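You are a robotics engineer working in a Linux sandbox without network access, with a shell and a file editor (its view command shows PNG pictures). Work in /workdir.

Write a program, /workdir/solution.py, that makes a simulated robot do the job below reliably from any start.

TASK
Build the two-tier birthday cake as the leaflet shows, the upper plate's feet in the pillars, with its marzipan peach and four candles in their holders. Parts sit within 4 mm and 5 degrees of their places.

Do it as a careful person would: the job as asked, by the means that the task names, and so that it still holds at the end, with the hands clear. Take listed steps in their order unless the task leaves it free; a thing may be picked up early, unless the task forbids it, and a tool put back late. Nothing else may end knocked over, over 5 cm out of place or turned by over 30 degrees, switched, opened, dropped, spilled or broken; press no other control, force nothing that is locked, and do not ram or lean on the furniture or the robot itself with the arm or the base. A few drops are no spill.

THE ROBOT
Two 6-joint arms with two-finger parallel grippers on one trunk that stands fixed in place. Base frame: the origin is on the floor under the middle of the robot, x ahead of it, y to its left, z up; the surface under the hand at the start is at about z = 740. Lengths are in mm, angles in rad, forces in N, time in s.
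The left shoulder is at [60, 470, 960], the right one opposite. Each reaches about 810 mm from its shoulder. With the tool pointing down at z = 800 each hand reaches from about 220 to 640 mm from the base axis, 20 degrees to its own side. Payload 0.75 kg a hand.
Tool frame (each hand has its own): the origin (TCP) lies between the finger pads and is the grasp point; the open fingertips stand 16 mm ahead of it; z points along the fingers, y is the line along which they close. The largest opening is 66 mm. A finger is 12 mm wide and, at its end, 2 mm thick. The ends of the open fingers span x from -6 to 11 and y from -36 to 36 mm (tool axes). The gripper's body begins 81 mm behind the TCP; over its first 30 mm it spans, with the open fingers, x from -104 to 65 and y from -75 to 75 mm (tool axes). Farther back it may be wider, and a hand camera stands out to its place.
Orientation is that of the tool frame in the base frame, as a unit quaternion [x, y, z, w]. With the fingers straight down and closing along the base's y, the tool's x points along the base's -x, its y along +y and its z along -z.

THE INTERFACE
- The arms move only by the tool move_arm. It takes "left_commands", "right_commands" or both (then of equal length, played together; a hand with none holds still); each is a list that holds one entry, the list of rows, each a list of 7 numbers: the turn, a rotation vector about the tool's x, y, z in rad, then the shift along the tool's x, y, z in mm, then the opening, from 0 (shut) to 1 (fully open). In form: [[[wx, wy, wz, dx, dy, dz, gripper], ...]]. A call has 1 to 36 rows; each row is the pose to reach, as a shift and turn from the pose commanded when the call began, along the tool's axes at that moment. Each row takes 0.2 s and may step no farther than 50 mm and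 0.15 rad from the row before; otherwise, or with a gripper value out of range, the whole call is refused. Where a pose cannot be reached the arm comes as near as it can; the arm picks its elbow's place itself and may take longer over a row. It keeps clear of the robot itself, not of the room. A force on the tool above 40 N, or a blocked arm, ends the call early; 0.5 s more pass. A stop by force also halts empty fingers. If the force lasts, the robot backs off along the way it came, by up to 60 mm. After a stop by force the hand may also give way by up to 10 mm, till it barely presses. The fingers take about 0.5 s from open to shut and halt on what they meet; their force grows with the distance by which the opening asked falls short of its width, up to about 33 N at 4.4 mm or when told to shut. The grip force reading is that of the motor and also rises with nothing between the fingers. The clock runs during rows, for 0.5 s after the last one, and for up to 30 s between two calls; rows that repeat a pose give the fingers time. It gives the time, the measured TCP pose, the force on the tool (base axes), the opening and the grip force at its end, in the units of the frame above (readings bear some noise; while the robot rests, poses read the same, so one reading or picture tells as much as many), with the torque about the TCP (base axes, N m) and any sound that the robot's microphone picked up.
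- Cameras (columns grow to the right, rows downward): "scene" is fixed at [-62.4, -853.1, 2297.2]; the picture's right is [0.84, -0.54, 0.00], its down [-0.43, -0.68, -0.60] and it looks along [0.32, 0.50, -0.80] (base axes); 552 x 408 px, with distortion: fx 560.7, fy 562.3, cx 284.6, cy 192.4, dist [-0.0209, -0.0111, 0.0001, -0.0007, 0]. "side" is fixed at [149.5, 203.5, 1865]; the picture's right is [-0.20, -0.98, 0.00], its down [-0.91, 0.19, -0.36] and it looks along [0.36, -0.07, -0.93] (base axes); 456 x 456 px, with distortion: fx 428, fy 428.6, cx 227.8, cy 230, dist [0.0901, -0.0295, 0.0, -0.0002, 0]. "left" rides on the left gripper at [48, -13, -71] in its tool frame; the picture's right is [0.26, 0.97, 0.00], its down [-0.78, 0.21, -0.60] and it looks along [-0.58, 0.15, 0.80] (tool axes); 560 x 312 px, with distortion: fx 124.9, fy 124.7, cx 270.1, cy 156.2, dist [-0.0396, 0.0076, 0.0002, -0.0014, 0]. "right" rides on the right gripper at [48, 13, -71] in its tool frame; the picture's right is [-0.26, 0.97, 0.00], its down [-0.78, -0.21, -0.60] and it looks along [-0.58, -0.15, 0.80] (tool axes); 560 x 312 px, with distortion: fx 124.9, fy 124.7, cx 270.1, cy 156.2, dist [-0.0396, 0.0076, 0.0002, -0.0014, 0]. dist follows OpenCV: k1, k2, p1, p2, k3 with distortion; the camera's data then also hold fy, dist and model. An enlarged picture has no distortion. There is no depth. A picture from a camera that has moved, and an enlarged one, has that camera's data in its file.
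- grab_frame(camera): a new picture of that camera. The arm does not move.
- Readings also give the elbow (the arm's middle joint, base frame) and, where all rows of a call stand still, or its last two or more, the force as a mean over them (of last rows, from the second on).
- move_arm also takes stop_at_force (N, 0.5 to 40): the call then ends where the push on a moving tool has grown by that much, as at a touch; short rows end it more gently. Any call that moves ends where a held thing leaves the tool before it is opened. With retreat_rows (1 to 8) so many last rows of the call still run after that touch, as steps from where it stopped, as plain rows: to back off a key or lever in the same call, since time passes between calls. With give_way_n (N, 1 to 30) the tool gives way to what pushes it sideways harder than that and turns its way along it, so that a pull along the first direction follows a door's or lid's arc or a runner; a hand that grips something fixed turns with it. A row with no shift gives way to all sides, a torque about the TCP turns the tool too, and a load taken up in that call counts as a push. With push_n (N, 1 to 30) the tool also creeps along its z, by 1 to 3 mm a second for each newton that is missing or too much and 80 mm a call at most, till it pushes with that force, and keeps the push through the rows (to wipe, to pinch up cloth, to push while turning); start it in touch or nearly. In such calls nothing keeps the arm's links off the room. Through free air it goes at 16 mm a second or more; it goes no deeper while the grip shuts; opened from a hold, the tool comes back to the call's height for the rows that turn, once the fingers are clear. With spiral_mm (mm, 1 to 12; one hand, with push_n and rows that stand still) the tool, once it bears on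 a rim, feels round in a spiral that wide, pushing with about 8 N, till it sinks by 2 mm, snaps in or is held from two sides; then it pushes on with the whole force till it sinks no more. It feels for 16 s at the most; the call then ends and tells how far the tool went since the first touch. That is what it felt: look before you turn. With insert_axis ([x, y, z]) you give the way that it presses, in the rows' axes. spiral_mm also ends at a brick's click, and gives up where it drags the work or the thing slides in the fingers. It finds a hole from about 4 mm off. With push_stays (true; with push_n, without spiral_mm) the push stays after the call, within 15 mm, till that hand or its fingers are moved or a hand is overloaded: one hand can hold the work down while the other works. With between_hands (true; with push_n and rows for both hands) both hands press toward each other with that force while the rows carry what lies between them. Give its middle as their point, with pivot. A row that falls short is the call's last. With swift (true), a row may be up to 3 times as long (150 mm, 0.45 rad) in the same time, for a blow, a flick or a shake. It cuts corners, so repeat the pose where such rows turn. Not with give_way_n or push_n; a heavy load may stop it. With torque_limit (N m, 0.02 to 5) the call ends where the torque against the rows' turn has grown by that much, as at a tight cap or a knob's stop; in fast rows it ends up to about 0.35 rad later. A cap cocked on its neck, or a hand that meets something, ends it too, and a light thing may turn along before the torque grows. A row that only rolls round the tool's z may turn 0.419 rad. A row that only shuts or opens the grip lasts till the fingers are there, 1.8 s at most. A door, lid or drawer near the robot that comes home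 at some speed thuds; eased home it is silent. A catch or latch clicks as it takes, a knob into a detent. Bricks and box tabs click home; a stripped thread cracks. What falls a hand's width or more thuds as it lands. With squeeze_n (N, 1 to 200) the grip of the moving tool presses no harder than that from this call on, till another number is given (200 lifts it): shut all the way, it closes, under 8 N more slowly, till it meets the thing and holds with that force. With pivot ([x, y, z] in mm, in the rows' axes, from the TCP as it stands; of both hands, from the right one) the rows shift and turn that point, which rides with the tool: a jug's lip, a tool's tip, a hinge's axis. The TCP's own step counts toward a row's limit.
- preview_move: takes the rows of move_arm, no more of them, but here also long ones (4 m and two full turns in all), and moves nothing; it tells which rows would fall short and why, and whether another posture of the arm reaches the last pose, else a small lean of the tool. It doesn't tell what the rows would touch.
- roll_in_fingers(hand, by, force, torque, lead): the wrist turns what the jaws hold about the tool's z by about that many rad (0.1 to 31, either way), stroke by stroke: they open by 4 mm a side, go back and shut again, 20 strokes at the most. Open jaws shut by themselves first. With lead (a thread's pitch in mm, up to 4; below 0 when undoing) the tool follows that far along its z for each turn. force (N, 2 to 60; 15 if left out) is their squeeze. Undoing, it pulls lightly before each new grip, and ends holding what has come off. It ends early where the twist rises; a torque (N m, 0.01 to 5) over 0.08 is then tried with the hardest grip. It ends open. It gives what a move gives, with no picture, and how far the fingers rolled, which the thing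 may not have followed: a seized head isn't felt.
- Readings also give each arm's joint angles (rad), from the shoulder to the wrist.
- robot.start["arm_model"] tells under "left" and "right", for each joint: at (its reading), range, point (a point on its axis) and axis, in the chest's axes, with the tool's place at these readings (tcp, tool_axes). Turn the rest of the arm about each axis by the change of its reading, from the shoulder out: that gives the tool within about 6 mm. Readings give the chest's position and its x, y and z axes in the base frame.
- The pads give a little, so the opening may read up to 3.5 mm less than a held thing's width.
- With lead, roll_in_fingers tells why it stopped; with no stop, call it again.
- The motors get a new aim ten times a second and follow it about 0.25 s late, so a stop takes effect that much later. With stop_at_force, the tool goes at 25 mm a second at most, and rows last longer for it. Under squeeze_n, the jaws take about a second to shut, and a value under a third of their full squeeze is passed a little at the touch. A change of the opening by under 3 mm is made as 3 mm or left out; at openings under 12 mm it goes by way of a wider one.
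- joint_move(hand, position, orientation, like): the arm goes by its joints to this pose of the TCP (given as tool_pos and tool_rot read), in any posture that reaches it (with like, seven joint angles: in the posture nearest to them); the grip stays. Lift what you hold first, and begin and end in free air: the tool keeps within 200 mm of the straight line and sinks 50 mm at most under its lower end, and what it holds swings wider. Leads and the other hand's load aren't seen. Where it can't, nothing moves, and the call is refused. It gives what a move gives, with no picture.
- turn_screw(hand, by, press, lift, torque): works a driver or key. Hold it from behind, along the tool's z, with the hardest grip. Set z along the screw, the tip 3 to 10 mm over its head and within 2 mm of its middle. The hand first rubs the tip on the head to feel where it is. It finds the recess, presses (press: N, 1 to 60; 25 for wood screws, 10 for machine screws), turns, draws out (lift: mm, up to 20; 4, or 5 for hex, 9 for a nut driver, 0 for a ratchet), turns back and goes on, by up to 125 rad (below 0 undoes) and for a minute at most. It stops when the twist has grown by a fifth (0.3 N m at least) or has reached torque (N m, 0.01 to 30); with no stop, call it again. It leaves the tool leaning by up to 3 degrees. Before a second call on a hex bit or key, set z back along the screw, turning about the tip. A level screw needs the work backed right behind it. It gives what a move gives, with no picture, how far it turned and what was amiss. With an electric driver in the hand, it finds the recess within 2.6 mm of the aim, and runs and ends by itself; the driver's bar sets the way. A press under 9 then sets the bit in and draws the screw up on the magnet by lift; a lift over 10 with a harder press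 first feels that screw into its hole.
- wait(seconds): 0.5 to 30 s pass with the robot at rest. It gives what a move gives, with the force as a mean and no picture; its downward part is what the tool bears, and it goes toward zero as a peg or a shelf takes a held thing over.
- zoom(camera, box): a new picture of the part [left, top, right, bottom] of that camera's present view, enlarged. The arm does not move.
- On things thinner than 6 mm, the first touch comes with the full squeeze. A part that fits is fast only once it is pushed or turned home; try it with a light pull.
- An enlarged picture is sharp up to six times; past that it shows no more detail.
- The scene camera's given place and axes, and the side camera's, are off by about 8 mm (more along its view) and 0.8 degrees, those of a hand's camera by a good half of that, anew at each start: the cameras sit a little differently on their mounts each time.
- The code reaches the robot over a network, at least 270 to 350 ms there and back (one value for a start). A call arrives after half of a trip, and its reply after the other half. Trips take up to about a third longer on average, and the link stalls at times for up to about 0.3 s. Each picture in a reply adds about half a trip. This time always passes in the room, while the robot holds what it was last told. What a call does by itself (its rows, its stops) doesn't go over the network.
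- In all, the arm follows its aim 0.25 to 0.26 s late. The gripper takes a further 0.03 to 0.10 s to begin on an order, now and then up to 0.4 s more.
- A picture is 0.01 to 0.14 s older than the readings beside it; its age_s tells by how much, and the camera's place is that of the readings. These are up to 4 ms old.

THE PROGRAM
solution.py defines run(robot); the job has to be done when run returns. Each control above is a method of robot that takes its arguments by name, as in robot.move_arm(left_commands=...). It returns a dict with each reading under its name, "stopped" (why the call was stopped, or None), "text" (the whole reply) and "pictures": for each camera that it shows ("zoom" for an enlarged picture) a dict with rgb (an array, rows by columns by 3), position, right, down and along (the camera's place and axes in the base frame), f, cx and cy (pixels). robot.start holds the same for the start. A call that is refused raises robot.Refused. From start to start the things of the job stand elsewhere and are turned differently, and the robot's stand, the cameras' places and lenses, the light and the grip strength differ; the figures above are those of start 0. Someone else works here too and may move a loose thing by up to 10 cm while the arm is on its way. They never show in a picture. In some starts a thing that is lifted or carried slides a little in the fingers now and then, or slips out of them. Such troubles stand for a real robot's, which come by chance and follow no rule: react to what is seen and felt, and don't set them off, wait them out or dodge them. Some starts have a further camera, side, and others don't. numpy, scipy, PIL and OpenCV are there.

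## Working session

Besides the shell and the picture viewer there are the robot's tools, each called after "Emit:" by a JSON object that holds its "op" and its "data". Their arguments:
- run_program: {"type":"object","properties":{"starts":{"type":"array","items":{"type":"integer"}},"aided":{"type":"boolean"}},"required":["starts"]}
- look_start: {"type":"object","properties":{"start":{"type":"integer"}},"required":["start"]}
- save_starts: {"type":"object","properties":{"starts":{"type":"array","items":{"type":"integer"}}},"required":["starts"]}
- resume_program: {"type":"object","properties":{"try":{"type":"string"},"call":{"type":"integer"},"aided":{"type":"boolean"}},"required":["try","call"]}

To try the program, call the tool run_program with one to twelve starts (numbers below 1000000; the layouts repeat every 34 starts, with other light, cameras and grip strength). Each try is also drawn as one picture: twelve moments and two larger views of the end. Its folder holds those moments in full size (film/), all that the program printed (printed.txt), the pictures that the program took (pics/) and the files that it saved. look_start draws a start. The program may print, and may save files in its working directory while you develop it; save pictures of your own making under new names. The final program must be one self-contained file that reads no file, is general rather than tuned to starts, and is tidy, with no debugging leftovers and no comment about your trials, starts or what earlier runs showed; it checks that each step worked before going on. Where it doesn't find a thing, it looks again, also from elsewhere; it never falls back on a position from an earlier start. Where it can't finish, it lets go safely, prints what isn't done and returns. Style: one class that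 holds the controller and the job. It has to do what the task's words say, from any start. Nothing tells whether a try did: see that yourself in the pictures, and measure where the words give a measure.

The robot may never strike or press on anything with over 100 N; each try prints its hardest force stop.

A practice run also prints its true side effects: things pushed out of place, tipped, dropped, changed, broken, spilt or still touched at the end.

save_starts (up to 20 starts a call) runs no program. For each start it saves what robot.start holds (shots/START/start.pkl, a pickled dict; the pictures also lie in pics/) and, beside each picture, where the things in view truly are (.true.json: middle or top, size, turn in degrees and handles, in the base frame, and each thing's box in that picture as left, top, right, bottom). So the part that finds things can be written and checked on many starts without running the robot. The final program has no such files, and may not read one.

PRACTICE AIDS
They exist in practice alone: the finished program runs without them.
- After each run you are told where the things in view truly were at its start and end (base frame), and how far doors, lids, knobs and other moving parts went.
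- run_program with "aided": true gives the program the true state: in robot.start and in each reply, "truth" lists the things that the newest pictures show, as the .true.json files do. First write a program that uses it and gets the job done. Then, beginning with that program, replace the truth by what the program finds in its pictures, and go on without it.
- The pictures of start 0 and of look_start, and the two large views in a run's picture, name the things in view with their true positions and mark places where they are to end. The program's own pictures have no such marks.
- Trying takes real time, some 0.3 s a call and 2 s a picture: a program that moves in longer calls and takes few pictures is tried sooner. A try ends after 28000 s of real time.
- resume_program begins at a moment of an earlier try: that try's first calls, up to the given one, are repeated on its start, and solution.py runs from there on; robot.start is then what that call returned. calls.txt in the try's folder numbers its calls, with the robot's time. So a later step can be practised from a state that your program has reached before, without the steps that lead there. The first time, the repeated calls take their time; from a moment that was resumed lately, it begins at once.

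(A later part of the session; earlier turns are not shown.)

```bash
cd /workdir; ls; wc -l src/*.py
```

```text
__pycache__
base.py
build.py
cake.py
cal1.py
cal2.pkl
cal2.py
cal3.py
cal4.py
cs.py
dev.py
e1.py
e2.py
e3.py
e4.py
e5.py
ed.py
ex.py
final_049.py
final_054.py
final_059.py
fits.py
kin.py
lg.sh
mk.py
mont.py
mounts.py
off.py
p1.txt
p2.txt
pc.py
pics
plan.py
plan2.py
pv.py
runs
shots
show.py
sim.py
solution.py
src
src_040
src_041
src_043
src_046
src_051
src_053
src_054
src_059
src_060
src_063
src_065
start0
summ.py
summ.txt
t1.py
t2.py
t3.py
t4.py
t5.py
t6.py
t7.py
t8.py
t9.py
t_plate.py
t_plate2.py
truth.py
v.png
v1.png
v132.pkl
   228 src/10_geometry.py
   136 src/20_vision.py
   127 src/25_outline.py
   140 src/30_solids.py
   137 src/35_things.py
   215 src/40_motion.py
   336 src/50_survey.py
   337 src/60_parts.py
   186 src/70_plate.py
    67 src/80_job.py
  1909 total
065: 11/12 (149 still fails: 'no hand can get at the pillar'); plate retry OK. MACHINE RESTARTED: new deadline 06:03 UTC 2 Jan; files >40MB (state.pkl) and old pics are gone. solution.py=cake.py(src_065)
```

```bash
cd /workdir; cat src/50_survey.py
```

```text
    # ------------------------------------------------------------ finding things

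    def sweep(self):
        """Yields views of the whole table from the hands' cameras, from new places each time."""
        for arm in self.arms.values():
            self.park(self.other(arm))
            for x, y in ((380, 400), (620, 400), (620, 130), (380, 130)):
                point = np.array([x, -arm.side * y, TABLE])
                self.vantage(arm, point, 100, (300, 400), (0.95, 1.5))
                yield self.look(arm.name, point, 190)

    def spot(self, name, shape, views, top, headings=(0.0,)):
        """Where on the table the outline of a thing agrees best with the views."""
        x, y, heading = grid(np.arange(280, 860, 14.0), np.arange(-550, 620, 14.0), headings)
        frames = pose(turn(2, heading), np.c_[x, y, np.full(len(x), top)])
        for solid in self.solids("table", "unknown", "riser", name, *self.parts):
            frames = frames[distance_from(solid, frames[:, :3, 3] * [1, 1, 0] + (TABLE + 46) * UP) > 10]
        shares = np.zeros(len(frames))
        for view in views:
            seen = np.flatnonzero(in_picture(view, project(view, frames[:, :3, 3])))
            for batch in (seen[k:k + 500] for k in range(0, len(seen), 500)):
                shares[batch] += agreement(shape[::len(shape) // 40 | 1], view, frames[batch], 12.0).clip(0) ** 2
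        frames, broods = frames[np.argsort(-shares)], [self.places[name]] if name in self.places else []
        for _ in range(3):
            near = norm((frames - frames[0])[:, :3, 3]) < 160
            frames, broods = frames[~near], broods + [frames[near][:30]]
        fits = np.array([fit_outline(shape, views, brood, [10, 10, 0, 0, 0, 0.1], finest=2.0)[0] for brood in broods])
        shares = np.mean([[agreement(shape, view, fits, width) for view in views] for width in (2.0, 7.0)], axis=0)
        return fits[np.sum(shares ** 5, axis=0).argmax()]

    def find_cake(self, name):
        """Looks for a cake with one camera after the other, till its pattern of holes is seen."""
        fixed = (self.look(camera, np.array([530.0, 200.0, TABLE]), 450)
                 for camera in self.lenses if camera not in self.arms)
        for view in itertools.chain(fixed, self.sweep(), self.sweep()):
            guess = self.spot(name, OUTLINES[name], [view], HOLES[name].top)
            seen = sight(self.look(view.camera, guess[:3, 3], HOLES[name].size + 25), name, guess, slack=0.12)
            if seen:
                self.places[name] = seen.pose
                return
        raise RuntimeError(f"the {name} is nowhere to be seen")

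    def calibrate(self):
        """Learns the errors of both arms from many views of the cakes' holes."""
        sightings = []
        for arm in self.arms.values():
            self.park(self.other(arm))
            names = ["large cake"] * 11
            if arm is self.nearest_arm(self.places["small cake"][:3, 3]):
                names += ["small cake"] * 4
            used = [self.joints(arm)]

            def sameness(q, lines, lengths):
                return -norm((q[:, None] - used) * [3, 3, 2, 0.7, 1, 0.5]).min(axis=1).clip(0, 1.5)

            for name in names:
                known = sum(seen.view.camera == arm.name and seen.name == name for seen in sightings)
                guess, size = self.places[name], HOLES[name].size
                self.vantage(arm, guess[:3, 3], size, (170 if known else 260, 340), (0.6, 1.5), sameness)
                used.append(self.joints(arm))
                view = self.look(arm.name, guess[:3, 3], size + (10 if known > 2 else 30 if known else 70))
                seen = sight(view, name, guess, slack=0.08 if known > 2 else 0.22)
                if seen:
                    sightings.append(seen)
                    if known < 3:
                        self.adjust(sightings)
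            if sum(seen.view.camera == arm.name for seen in sightings) < 7:
                raise RuntimeError(f"the {arm.name} camera saw the cakes too seldom")
        if self.adjust(sightings) > 1.5:
            raise RuntimeError("the views of the cakes do not agree")

    def adjust(self, sightings):
        """Fits the errors of the arms and the places of the cakes to sightings of holes. Returns the misfit."""
        arms, names = list(self.arms.values()), sorted({seen.name for seen in sightings})
        spreads = [ARM_SPREAD] * 2 + [np.array([100.0, 100.0, 1.0])] * len(names)
        cuts, spread = np.cumsum([len(part) for part in spreads])[:-1], np.concatenate(spreads)

        def unpack(x):
            values = np.split(x * spread, cuts)
            return values[:2], {name: nudged(self.places[name], np.r_[value[:2], 0, 0, 0, value[2]])
                                for name, value in zip(names, values[2:])}

        def misfit(x):
            values, places = unpack(x)
            misses = [x]
            for arm, errors in zip(arms, values):
                own = [seen for seen in sightings if seen.view.camera == arm.name]
                frames = self.camera_pose(arm.name, np.reshape([seen.view.joints for seen in own], (-1, 6)), errors)
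                for seen, frame in zip(own, frames):
                    holes = outward(places[seen.name], HOLES[seen.name].points[seen.index])
                    miss = (project(seen.view, holes, frame) - seen.pixels).ravel()
                    miss /= 0.3 + 0.15 * scale_at(seen.view, seen.pose[:3, 3])
                    misses.append(miss / (1 + np.mean(miss ** 2) / 4) ** 0.25)
            return np.concatenate(misses)

        first = np.concatenate([arm.errors for arm in arms] + [np.zeros(3 * len(names))])
        result = least_squares(misfit, first / spread, method="lm", ftol=1e-5)
        values, places = unpack(result.x)
        self.places.update(places)
        for arm, errors in zip(arms, values):
            arm.errors = errors
        return np.sqrt(np.mean(result.fun[len(spread):] ** 2))

    def survey(self):
        """Calibrates the arms and finds out what stands on the table."""
        for arm in self.arms.values():
            self.park(arm)
        for name in HOLES:
            self.find_cake(name)
        self.calibrate()
        self.places["room"] = pose(np.eye(3), self.places["large cake"][:3, 3])
        self.places["riser"] = self.places["small cake"]
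        self.take_stock()

    def take_stock(self):
        """Looks over the table for the leaflet, the blocks and every part whose place is not known."""
        views = list(self.sweep())
        self.places["leaflet"] = self.spot("leaflet", OUTLINES["leaflet"], views, TABLE, np.linspace(-0.6, 0.6, 13))
        for name in BLOCKS:
            views += self.find_block(name, views)
        self.places.pop("unknown", None)
        self.study_loose_parts()
        for kind in PARTS:
            self.search(kind, views)

    def find_block(self, name, views):
        """Finds a block with the parts that have not been taken from it. Returns close views of it."""
        block = BLOCKS[name]
        left = [part for part in self.of_kind(block.kind) if part.slot is not None]
        shape = np.vstack([OUTLINES[name]] + [standing(block.kind, block.places[part.slot]) for part in left])
        guess = self.spot(name, shape, views, block.top, HEADINGS[::2])
        views = next(self.close_views(guess[:3, 3], 100))
        frame, shares = fit_outline(shape, views, guess, [8, 8, 0, 0, 0, 0.05], finest=1.0)
        if shares.max() > 0.35:
            self.places[name] = turned_like(frame, self.places.get(name, frame), block.period)
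            for part in left:
                part.sure = "unknown" in self.places or (part.sure and part.pose is not None)
                part.pose = self.in_block(part)
        elif left:
            raise RuntimeError(f"the {name} was not found")
        return views

    def in_block(self, part):
        """The pose of a part in the block that it comes in."""
        name = part.kind + " block"
        return self.places[name] @ pose(np.eye(3), BLOCKS[name].places[part.slot])

    def of_kind(self, kind):
        return [part for part in self.parts if part.kind == kind]

    def missing(self, kind):
        """The parts of a kind that are neither in a known place nor in a hand."""
        held = [arm.load.part for arm in self.arms.values() if arm.load and arm.load.kind == kind]
        return [part for part in self.of_kind(kind) if part.pose is None and not any(part is load for load in held)]

    def close_views(self, point, size):
        """Yields two, three and four close views of a point, which may be moved meanwhile, each from another side."""
        carrier, views = self.carrier(), []
        arm = self.other(carrier) if carrier else self.nearest_arm(point)

        def sameness(q, lines, lengths):
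            return lengths / 250 + sum(2 * np.clip(1 - angle_between(lines, point - view.pose[:3, 3]), 0, 1)
                                       for view in views)

        self.park(self.other(arm))
        for _ in range(4):
            self.vantage(arm, point, size, (100 + size, 280 + size), (0.5, 1.45 if len(views) < 2 else 1.0), sameness)
            views.append(self.look(arm.name, point, size + 10))
            if len(views) > 1:
                yield views

    def blots(self, kind, views):
        """Yields the places where the views show something of a part's colour and size, the likeliest first."""
        model, cell = PARTS[kind], 2.5
        x, y = np.meshgrid(np.arange(200, 850, cell), self.places["room"][1, 3] + np.arange(-680, 590, cell))
        points = np.dstack([x, y, np.full(x.shape, TABLE)])
        for solid in self.solids("table", "stand", "room", "leaflet", *self.parts):
            over = distance_from(solid, points * [1, 1, 0] + solid.pose[2, 3] * UP) < 0
            points[over, 2] = points[over, 2].clip(solid.pose[2, 3] + solid.half[-1])
        points += model.rest[1] * UP
        body, around = (cv2.getStructuringElement(cv2.MORPH_ELLIPSE, (int(size / cell) | 1,) * 2)
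                        for size in (model.girth, 45))
        found = []
        for view in views:
            image = np.nan_to_num(tint(model.paint, colours_at(view, points)), nan=20.0).clip(0)
            image = cv2.morphologyEx(cv2.morphologyEx(image, cv2.MORPH_TOPHAT, around), cv2.MORPH_OPEN, body)
            image = cv2.GaussianBlur(np.where(image < 8, image, 0), (0, 0), model.girth / cell / 2)
            peaks = (image == ndimage.maximum_filter(image, 7)) & (image > 0.25)
            found += zip(image[peaks], points[peaks], itertools.repeat(view))
        for _, point, view in sorted(found, key=lambda blot: -blot[0]):
            if distance_to(self.solids(), np.linspace(point, view.pose[:3, 3], 150)).min() > 2.5:
                yield point

    def search(self, kind, views):
        """Finds the missing parts of a kind, by a close look at whatever resembles them in the views."""
        tried = []
        for point in self.blots(kind, views):
            missing = self.missing(kind)
            if not missing or len(tried) >= 8:
                return
            if all(norm(point - old) > 15 for old in tried):
                tried.append(point)
                missing[0].pose, missing[0].sure = pose(np.eye(3), point - PARTS[kind].middle * UP), False
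                self.study(missing[0])

    def match(self, part, views, guess, shift, tilt, covers=()):
        """Fits the outline of a part, as far as it does not stick in something, near a guessed pose."""
        shape, model = OUTLINES[part.kind], PARTS[part.kind]
        room = distance_to([*covers, *self.solids("table", part)], outward(guess, shape[:, :3]))
        shown = room > -np.maximum(shape[:, 3] / 2, 1.5)
        shape = shape[shown] if shown.mean() > 0.3 else shape
        middle, both = model.middle * UP, views[0].camera != views[-1].camera

        def doubt(frames):
            return 0.02 * norm((inward(guess, outward(frames, middle)) - middle) / [3, 3, 6]) ** 2

        fit = fit_outline(shape, views, guess, [shift] * 3 + [tilt] * 3, model.middle, 1.0 if both else 0.5,
                          keep_range=len(views) == 1, doubt=doubt)
        return triangulate(shape, views, fit[0], model.ends, model.middle) if both else fit

    def guesses(self, part, views):
        """Poses of a part, turned every way, about the places near it where the views agree on its colour, and some
        as if it stuck part way in a seat."""
        model = PARTS[part.kind]
        points = middle_of(part) + self.random.normal(size=(30000, 3)) * [18, 18, 12]
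        values = np.array([np.nan_to_num(tint(model.paint, colours_at(view, points))) for view in views])
        values = np.sort(values - np.median(values, axis=1, keepdims=True).clip(0), axis=0)[-2].clip(0.02, 1.5)
        values *= distance_to(self.solids(part), points) > 0.6 * model.girth
        middles = self.random.choice(points, 1500, p=values ** 4 / np.sum(values ** 4))
        leanings = np.repeat([[1, 1, 1], [1, 1, 0.05], [1, 1, 9], [1, 1, 6]], [600, 700, 200, 500], axis=0)
        axes = unit(self.random.normal(size=leanings.shape) * leanings)
        if model.slender:
            axes[:, 2] = np.abs(axes[:, 2])
        stuck = middle_of(part) - model.middle * UP + self.random.uniform(0, model.depth, (500, 1)) * axes[1500:]
        return pose(upright(axes), np.vstack([middles - model.middle * axes[:1500], stuck]))

    def study(self, part):
        """Finds out exactly how a part lies. One that is not there counts as missing."""
        model, shape, point = PARTS[part.kind], OUTLINES[part.kind], middle_of(part)
        others = [hull for other in self.of_kind(part.kind)
                  if other is not part and other.pose is not None and other.sure for hull in hulls(other)]
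        for views in self.close_views(point, 20 + np.ptp(model.ends) / 2):
            views = [blanked(view, others) for view in views]
            fresh = fit_outline(shape, views, self.guesses(part, views), [3] * 3 + [0.2] * 3, model.middle)[0]
            frame, shares = max((self.match(part, views, guess, 3.0, 0.2) for guess in (part.pose, fresh)),
                                key=lambda fit: fit[1].sum())
            ball_only = part.kind == "peach" and shares.max() < 0.6 and len(views) < 4
            if np.sort(shares)[-2] > (0.5 if model.paint == WHITE else 0.56 - 0.06 * len(views)) and not ball_only:
                self.settle(part, frame)
                return
            if shares.max() < 0.25:
                break
            point[:] = outward(frame, model.middle * UP)
        part.pose = part.seat = None

    def study_loose_parts(self):
        for part in self.parts:
            if part.pose is not None and not part.sure:
                self.study(part)

    def settle(self, part, frame, slack=5.0):
        """Notes where a part was seen, and the seat that it rests in, if any. A candle may lean in its holder."""
        model, slack = PARTS[part.kind], 6.5 if part.kind == "candle" else slack
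        part.pose, part.sure, part.seat = frame, True, None
        if part.slot is not None and norm((frame - self.in_block(part))[:3, 3]) > 12:
            part.slot = None
        askew = part.kind == "pillar" and angle_between(frame[:3, 2], UP) > 0.075
        for index in self.free_seats(part.kind):
            miss = middle_of(part) - outward(self.seat(part.kind, index), model.middle * UP)
            if norm(miss[:2]) < slack and -4 < miss[2] < 2.8 and not askew:
                part.seat = index

    def confirm(self, part, index, views):
        """Checks by the views, or else by closer ones, where a part is that should be in a seat."""
        frame, shares = self.match(part, views, self.seat(part.kind, index), 1.5, 0.0)
        self.settle(part, frame, 2.5)
        if shares.max() < 0.3 or part.seat is None:
            self.study(part)

    def seated_on(self, name):
        return [part for part in self.parts if part.seat is not None and PARTS[part.kind].cake == name]

    def cake_outline(self, name):
        """A cake's empty holes and what stands in the others."""
        model, seated = HOLES[name], self.seated_on(name)
        places = np.reshape([PARTS[part.kind].seats[part.seat] for part in seated], (-1, 3))
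        shape = [standing(part.kind, place) for part, place in zip(seated, places)]
        shape += [rim(DARK, hole, model.radius, 20) for hole in model.points if np.all(norm(places - hole) > 10)]
        return np.vstack(shape)

    def track(self, name, views, shift=0.0):
        """Follows a cake that may have turned, and slid a little more or less than the shift."""
        old, shape = self.places[name], self.cake_outline(name)
        if name == "small cake":
            shape = np.vstack([shape, OUTLINES["plate"]])
        turns = pose(turn(2, np.linspace(-0.75, 0.75, 21)), np.zeros(3))
        new, shares = fit_outline(shape, views, shifted(old, shift) @ turns, [4, 4, 3 * (len(views) > 1), 0, 0, 0.04])
        if shares.mean() < 0.3:
            raise RuntimeError(f"the {name} is not where it was")
        self.move_cake(name, turned_like(new, old, np.pi / 2))

    def move_cake(self, name, new):
        """Notes a new pose of a cake and of all that goes with it."""
        old = self.places[name]
        change, shift = new @ np.linalg.inv(old), (new - old)[:3, 3]
        names = list(HOLES) if self.stacked() else [name]
        if name == "small cake" and self.on_riser() and norm(shift) > 22:
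            names.append("riser")
        for moved in names:
            own = change if moved == name == "small cake" else shifted(change, -shift * UP)
            self.places[moved] = own @ self.places[moved]
            for part in self.seated_on(moved):
                part.pose = own @ part.pose

    def inspect(self, name):
        """Looks again where a cake stands and whether its parts are in their seats. A candle vouches for its holder."""
        old = self.places[name]
        views = next(self.close_views(old[:3, 3], 80))
        try:
            self.track(name, views)
        except RuntimeError:
            place = self.spot(name, OUTLINES[name], next(self.close_views(old[:3, 3], 150)), old[2, 3])[:3, 3]
            views = next(self.close_views(place, 120))
            self.track(name, views, place - old[:3, 3])
        for part in reversed(self.seated_on(name)):
            if part.kind != "holder" or part.seat in self.free_seats("candle"):
                self.confirm(part, part.seat, views)
        for part in self.parts:
            for index in self.free_seats(part.kind) if PARTS[part.kind].cake == name else ():
                seat = self.seat(part.kind, index)
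                if any(part is lost for lost in self.missing(part.kind)):
                    frame, shares = self.match(part, views, seat, 1.5, 0.0)
                    if shares.mean() > 0.45 and shares.min() > 0.3:
                        self.settle(part, frame)
                elif part.pose is not None and part.seat is None and norm((part.pose - seat)[:3, 3]) < 12:
                    self.confirm(part, index, views)
```

```bash
cd /workdir; cat src/20_vision.py src/25_outline.py
```

```text
# ---------------------------------------------------------------- pictures

def stated_pose(picture):
    axes = np.array([picture["right"], picture["down"], picture["along"]]).T
    return pose(Rotation.from_matrix(axes).as_matrix(), picture["position"])


def as_view(camera, picture, frame):
    rgb = cv2.GaussianBlur(picture["rgb"].astype(np.float32), (0, 0), 0.7)
    return Record(camera=camera, pose=frame, rgb=rgb, logs=np.log(rgb + 12),
                  focal=np.array([picture["f"], picture.get("fy", picture["f"])]),
                  centre=np.array([picture["cx"], picture["cy"]]))


def project(view, points, frame=None):
    """Pixels of points; frame stands in for the view's own pose."""
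    local = inward(view.pose if frame is None else frame, points)
    return local[..., :2] / np.maximum(local[..., 2:], 1.0) * view.focal + view.centre


def rays(view, pixels):
    """Directions in which the pixels look."""
    flat = (np.asarray(pixels, float) - view.centre) / view.focal
    return unit(np.concatenate([flat, np.ones_like(flat[..., :1])], axis=-1)) @ view.pose[:3, :3].T


def on_plane(view, pixels, origin, normal=UP):
    """Where the pixels' rays meet a plane."""
    eye, along = view.pose[:3, 3], rays(view, pixels)
    return eye + along * (np.dot(origin - eye, normal) / (along @ normal))[..., None]


def sight_axes(view, point):
    """The level and the upward direction across the line of sight to a point."""
    return across(unit(point - view.pose[:3, 3]))


def scale_at(view, point):
    """Pixels per mm at a point."""
    return view.focal[0] / max(inward(view.pose, point)[2], 10.0)


def in_picture(view, pixels, margin=0):
    size = np.array(view.rgb.shape[1::-1])
    return np.all((pixels >= margin) & (pixels <= size - 1 - margin), axis=-1)


def sample(image, pixels):
    return ndimage.map_coordinates(image, [pixels[..., 1], pixels[..., 0]], order=1, mode="nearest")


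def colours_at(view, points):
    """Logarithmic colours that the view shows at the points; NaN outside of it."""
    pixels = project(view, points).astype(np.float32).reshape(-1, points.shape[-2], 2)
    return cv2.remap(view.logs, pixels, None, cv2.INTER_LINEAR, borderValue=(np.nan,) * 3).reshape(points.shape)


def blanked(view, clouds):
    """The view without what lies within the bounds of each cloud of points."""
    logs = view.logs.copy()
    for cloud in clouds:
        if inward(view.pose, cloud)[:, 2].min() > 10:
            cv2.fillConvexPoly(logs, cv2.convexHull(project(view, cloud).astype(np.int32)), (np.nan,) * 3)
    return Record(**{**vars(view), "logs": logs})


def fit_circle(points):
    """Centre, radius and misfit of the circle through most of the points."""
    keep = np.ones(len(points), bool)
    for _ in range(3):
        terms = np.linalg.lstsq(np.c_[2 * points[keep], np.ones(keep.sum())],
                                np.sum(points[keep] ** 2, axis=1), rcond=None)[0]
        distance = norm(points - terms[:2])
        miss = np.abs(distance - np.median(distance))
        keep = miss <= 3 * np.median(miss) + 1e-6
    return terms[:2], np.median(distance), np.percentile(miss, 75)


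def find_holes(view, plane, radius):
    """Pixels of the middles of dark round holes of that radius in a plane of icing, which may be overexposed."""
    light = view.rgb.sum(axis=2) + 1
    width = int(np.clip(4 * radius * scale_at(view, plane[:3, 3]), 9, 151)) | 1
    dark = light < 0.6 * cv2.morphologyEx(light, cv2.MORPH_CLOSE, np.ones((width, width), np.uint8))
    _, _, stats, middles = cv2.connectedComponentsWithStats(dark.astype(np.uint8))
    small = (stats[:, 4] >= 5) & (stats[:, 2:4].max(axis=1) < width)
    spokes, steps = ring(1.0, 36), radius * np.linspace(1.7, 0.3, 57)
    found = []
    for pixel in middles[small]:
        middle = inward(plane, on_plane(view, pixel, plane[:3, 3], plane[:3, 2]))
        around = project(view, outward(plane, middle + 1.55 * radius * spokes))
        if not in_picture(view, around).all():
            continue
        red, green, blue = view.rgb[tuple(np.round(around).astype(int).T[::-1])].T
        if np.mean((red > 0.95 * green) & (red > np.clip(1.1 * blue, 60, 235))) < 0.85:
            continue
        for _ in range(2):
            level = sample(light, project(view, outward(plane, middle + steps[None, :, None] * spokes[:, None])))
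            level /= level[:, :10].mean(axis=1, keepdims=True)
            edge = middle + steps[np.argmax(level < 0.86, axis=1), None] * spokes
            middle[:2], size, misfit = fit_circle(edge[:, :2])
        if 0.72 < size / radius < 1.28 and misfit < 0.1 * radius:
            found.append(project(view, outward(plane, middle)))
    return np.reshape(found, (-1, 2))


def match_pattern(seen, pattern, least, tolerance):
    """Ways to lay a flat pattern on points in a plane: (pose, pattern indices, point indices), the fullest only."""
    matches = []
    for a, b in itertools.combinations(range(len(seen)), 2):
        for i, j in itertools.permutations(range(len(pattern)), 2):
            span, model = seen[b] - seen[a], pattern[j] - pattern[i]
            if abs(norm(span) - norm(model)) > tolerance:
                continue
            axes = turn(2, bearing(span) - bearing(model))
            frame = pose(axes, (seen[a] + seen[b] - axes @ (pattern[i] + pattern[j])) / 2)
            gaps = norm(outward(frame, pattern)[:, None] - seen)
            hit = np.flatnonzero(gaps.min(axis=1) < tolerance)
            if len(hit) >= least:
                matches.append((frame, hit, gaps.argmin(axis=1)[hit]))
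    most = max((len(match[1]) for match in matches), default=0)
    return [match for match in matches if len(match[1]) == most]


def sight(view, name, guess, least=4, slack=0.06):
    """The holes of a thing in a view, matched in the way that is nearest to its guessed pose; or None."""
    model = HOLES[name]
    pixels = find_holes(view, guess, model.radius)
    seen = inward(guess, on_plane(view, pixels, guess[:3, 3], guess[:3, 2]))
    nearest = np.argsort(norm(seen))[:12]
    matches = match_pattern(seen[nearest], model.points, least, slack * model.size)
    if not matches:
        return None
    frame, index, order = min(matches, key=lambda match: norm(outward(match[0], model.points) - model.points).sum())
    return Record(view=view, name=name, index=index, pixels=pixels[nearest][order], pose=guess @ frame)



# ---------------------------------------------------------------- outlines
# An outline is a table of points. Each row holds a place on an axis, the radius and phase round that axis as the
# camera sees it, whether the piece is a ball, a fixed normal (for straight edges) and the paint within.

GREEN, BLUE, RED, WARM, LIGHT, PALE, DARK, WHITE, BLANK = range(9)


def trace(paint, places, radius=0.0, phase=0.0, ball=False, normal=(0, 0, 0)):
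    columns = np.broadcast_arrays(*np.transpose(places), radius, phase, ball, *normal, paint)
    return np.stack(columns, axis=1).astype(float)


def flanks(paint, heights, radii, count):
    """Both sides of a cylinder or cone."""
    places = np.repeat(np.linspace(*heights, count), 2)[:, None] * UP
    return trace(paint, places, np.repeat(np.linspace(*radii, count), 2), np.tile([0, np.pi], count))


def rim(paint, place, radius, count, half=0, ball=False):
    """A circle round the axis; half is 1 or -1 for the part that bounds the upper or lower end of a solid."""
    phase = (np.arange(count) + 0.5) / count * np.pi * (half or 2)
    return trace(paint, place * UP if np.isscalar(place) else place, radius, phase, ball)


def border(paint, corners, spacing):
    """The straight edges of a flat shape with these corners."""
    sides = np.roll(corners, -1, axis=0) - corners
    facing = unit(np.cross(sides[0], sides[1]))
    return np.vstack([trace(paint, np.linspace(corner, corner + side, int(norm(side) / spacing) + 2)[1:-1],
                            normal=np.cross(unit(side), facing)) for corner, side in zip(corners, sides)])


def edged(*pieces):
    """An outline that also counts plain edges, for a thing whose colour is lost in shadow."""
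    rows = np.vstack(pieces)
    return np.vstack([rows, np.c_[rows[:, :-1], np.full(len(rows), WHITE)]])


def tint(paint, logs):
    """How strongly logarithmic colours lean toward a paint."""
    red, green, blue = logs[..., 0], logs[..., 1], logs[..., 2]
    if paint == GREEN:
        return (green - np.maximum(red, blue) - 0.08) / 0.25
    if paint == BLUE:
        return (np.minimum(blue - red, 3 * (blue - green) + 0.3) - 0.2) / 0.25
    if paint == RED:
        return (red - green - 0.35) / 0.3
    return (red - blue - 0.25) / 0.3 if paint == WARM else blue / 0.5


def contrast(paint, inner, outer):
    """How well the colours on both sides of an edge go with a thing of that paint, up to 1."""
    step = inner - outer
    if paint in (WHITE, BLANK):
        edge = np.tanh((np.abs(step[..., 2]) + np.abs(step[..., 2] - step[..., 0])) ** 2 / 0.1)
        return edge if paint == WHITE else -edge
    if paint == LIGHT:
        return np.tanh(step[..., 0] / 0.3)
    if paint in (PALE, DARK):
        return np.tanh(step[..., 2] / (0.3 if paint == PALE else -0.25)).clip(-0.3)
    return tint(paint, inner).clip(0, 1) - tint(paint, outer).clip(0, 1)


def agreement(shape, view, frames, width, excused=0.0):
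    """For each pose, the share of the outline that the view shows within that width. What lies outside of the picture
    does not count, up to the excused share."""
    eye = np.einsum("nji,nj->ni", frames[:, :3, :3], view.pose[:3, 3] - frames[:, :3, 3])
    sight_line = unit(shape[:, :3] - eye[:, None])
    away, steep = unit(sight_line * [1, 1, 0]), sight_line[..., 2:]
    level = np.sqrt(1 - steep ** 2)
    aside, upward = away[..., [1, 0, 2]] * [-1, 1, 0], level * UP - steep * away
    radius, ball, paints = shape[:, 3:4], shape[:, 5:6] > 0, shape[:, 9]
    cos, sin = np.cos(shape[:, 4:5]), np.sin(shape[:, 4:5])
    points = shape[:, :3] + radius * (cos * aside + sin * np.where(ball, upward, -np.sign(steep) * away))
    normals = np.where(radius > 0, np.where(ball, 1, np.abs(steep) + 1e-3) * cos * aside + sin * upward, shape[:, 6:9])
    weights = np.where((np.abs(sin) < 1e-6) & (radius > 0), level, norm(normals)[..., None])[..., 0]
    normals = unit(normals)
    depth = np.where(radius > 0, np.minimum(width, 0.8 * radius), width)
    inner, outer = colours_at(view, outward(frames, np.array([points - depth * normals, points + width * normals])))
    count = len(shape) * (1 - np.minimum(np.isnan(inner[..., 0]).mean(axis=1), excused))
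    return sum(np.nansum(weights[:, own] * contrast(paint, inner[:, own], outer[:, own]), axis=1)
               for paint in set(paints) for own in [paints == paint]) / count


def varied(frames, changes, pivot):
    """The poses, each shifted and turned by its change; the turn is about the point at the pivot's height."""
    axes = (Rotation.from_rotvec(changes[:, 3:]) * Rotation.from_matrix(frames[:, :3, :3])).as_matrix()
    return pose(axes, frames[:, :3, 3] + changes[:, :3] + pivot * (frames[:, :3, 2] - axes[:, :, 2]))


def fit_outline(shape, views, frames, spread, pivot=0.0, finest=0.5, keep_range=False, doubt=lambda frames: 0):
    """The pose, bred from the given ones, in which the outline agrees best with the views; and how well with each.
    A third of each brood varies freely, a third by differences of good poses and a third along a line of sight."""
    random = np.random.default_rng(len(views))
    frames = np.reshape(frames, (-1, 4, 4))
    for scale in np.geomspace(1, 0.015, 18):
        if len(frames) < 100:
            count = int(60 + 170 * scale)
            parents, better, worse = (random.choice(frames[:len(frames) // part + 1], (3, count)) for part in (1, 2, 1))
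            parents[1] = better[1] @ np.linalg.inv(worse[1]) @ parents[1]
            changes = random.normal(size=(3, count, 6)) * random.uniform(0.3, 1.3, (3, count, 1))
            changes *= np.reshape([scale, scale / 4, np.sqrt(scale)], (3, 1, 1))
            lines = unit(outward(frames[0], pivot * UP) - random.choice([view.pose[:3, 3] for view in views], count))
            changes[2] = np.c_[lines, np.cross(lines, frames[0, :3, 2])] * np.repeat(changes[2, :, :2], 3, axis=1)
            if keep_range:
                changes[..., :3] -= (changes[..., :3] @ lines[0])[..., None] * lines[0]
            frames = np.concatenate([frames, varied(parents.reshape(-1, 4, 4), changes.reshape(-1, 6) * spread, pivot)])
        widths = [max(0.7 * scale * spread[0], finest, 1.5 / scale_at(view, frames[0, :3, 3])) for view in views]
        shares = sum(agreement(shape, view, frames, width) for view, width in zip(views, widths))
        frames = frames[np.argsort(doubt(frames) - shares)[:int(15 + 25 * scale)]]
    return frames[0], np.ravel([agreement(shape, view, frames[:1], width, 0.5) for view, width in zip(views, widths)])


def triangulate(shape, views, frame, ends, pivot):
    """Refines the pose of a thing with ends at these heights in each view by itself, since two cameras never agree
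    quite, and joins what they see across the thing. Returns the pose and the share of the outline in each view."""
    ends = np.outer(ends, UP)
    terms, values, shares = [0.1 * np.eye(3)], [np.zeros((3, 2))], []
    for view in views:
        seen, share = fit_outline(shape, [view], frame, [1.2] * 3 + [0.05] * 3, pivot, keep_range=True)
        terms.append(sight_axes(view, frame[:3, 3]) * [[1.0], [0.3]] * np.clip(4 * share[0] - 0.4, 0, 1))
        values.append(terms[-1] @ (outward(seen, ends) - outward(frame, ends)).T)
        shares.append(share[0])
    low, high = outward(frame, ends) + np.linalg.lstsq(np.vstack(terms), np.vstack(values), rcond=None)[0].T
    axes = swing(frame[:3, 2], unit(high - low)) @ frame[:3, :3]
    return pose(axes, low - axes @ ends[0]), np.array(shares)
```

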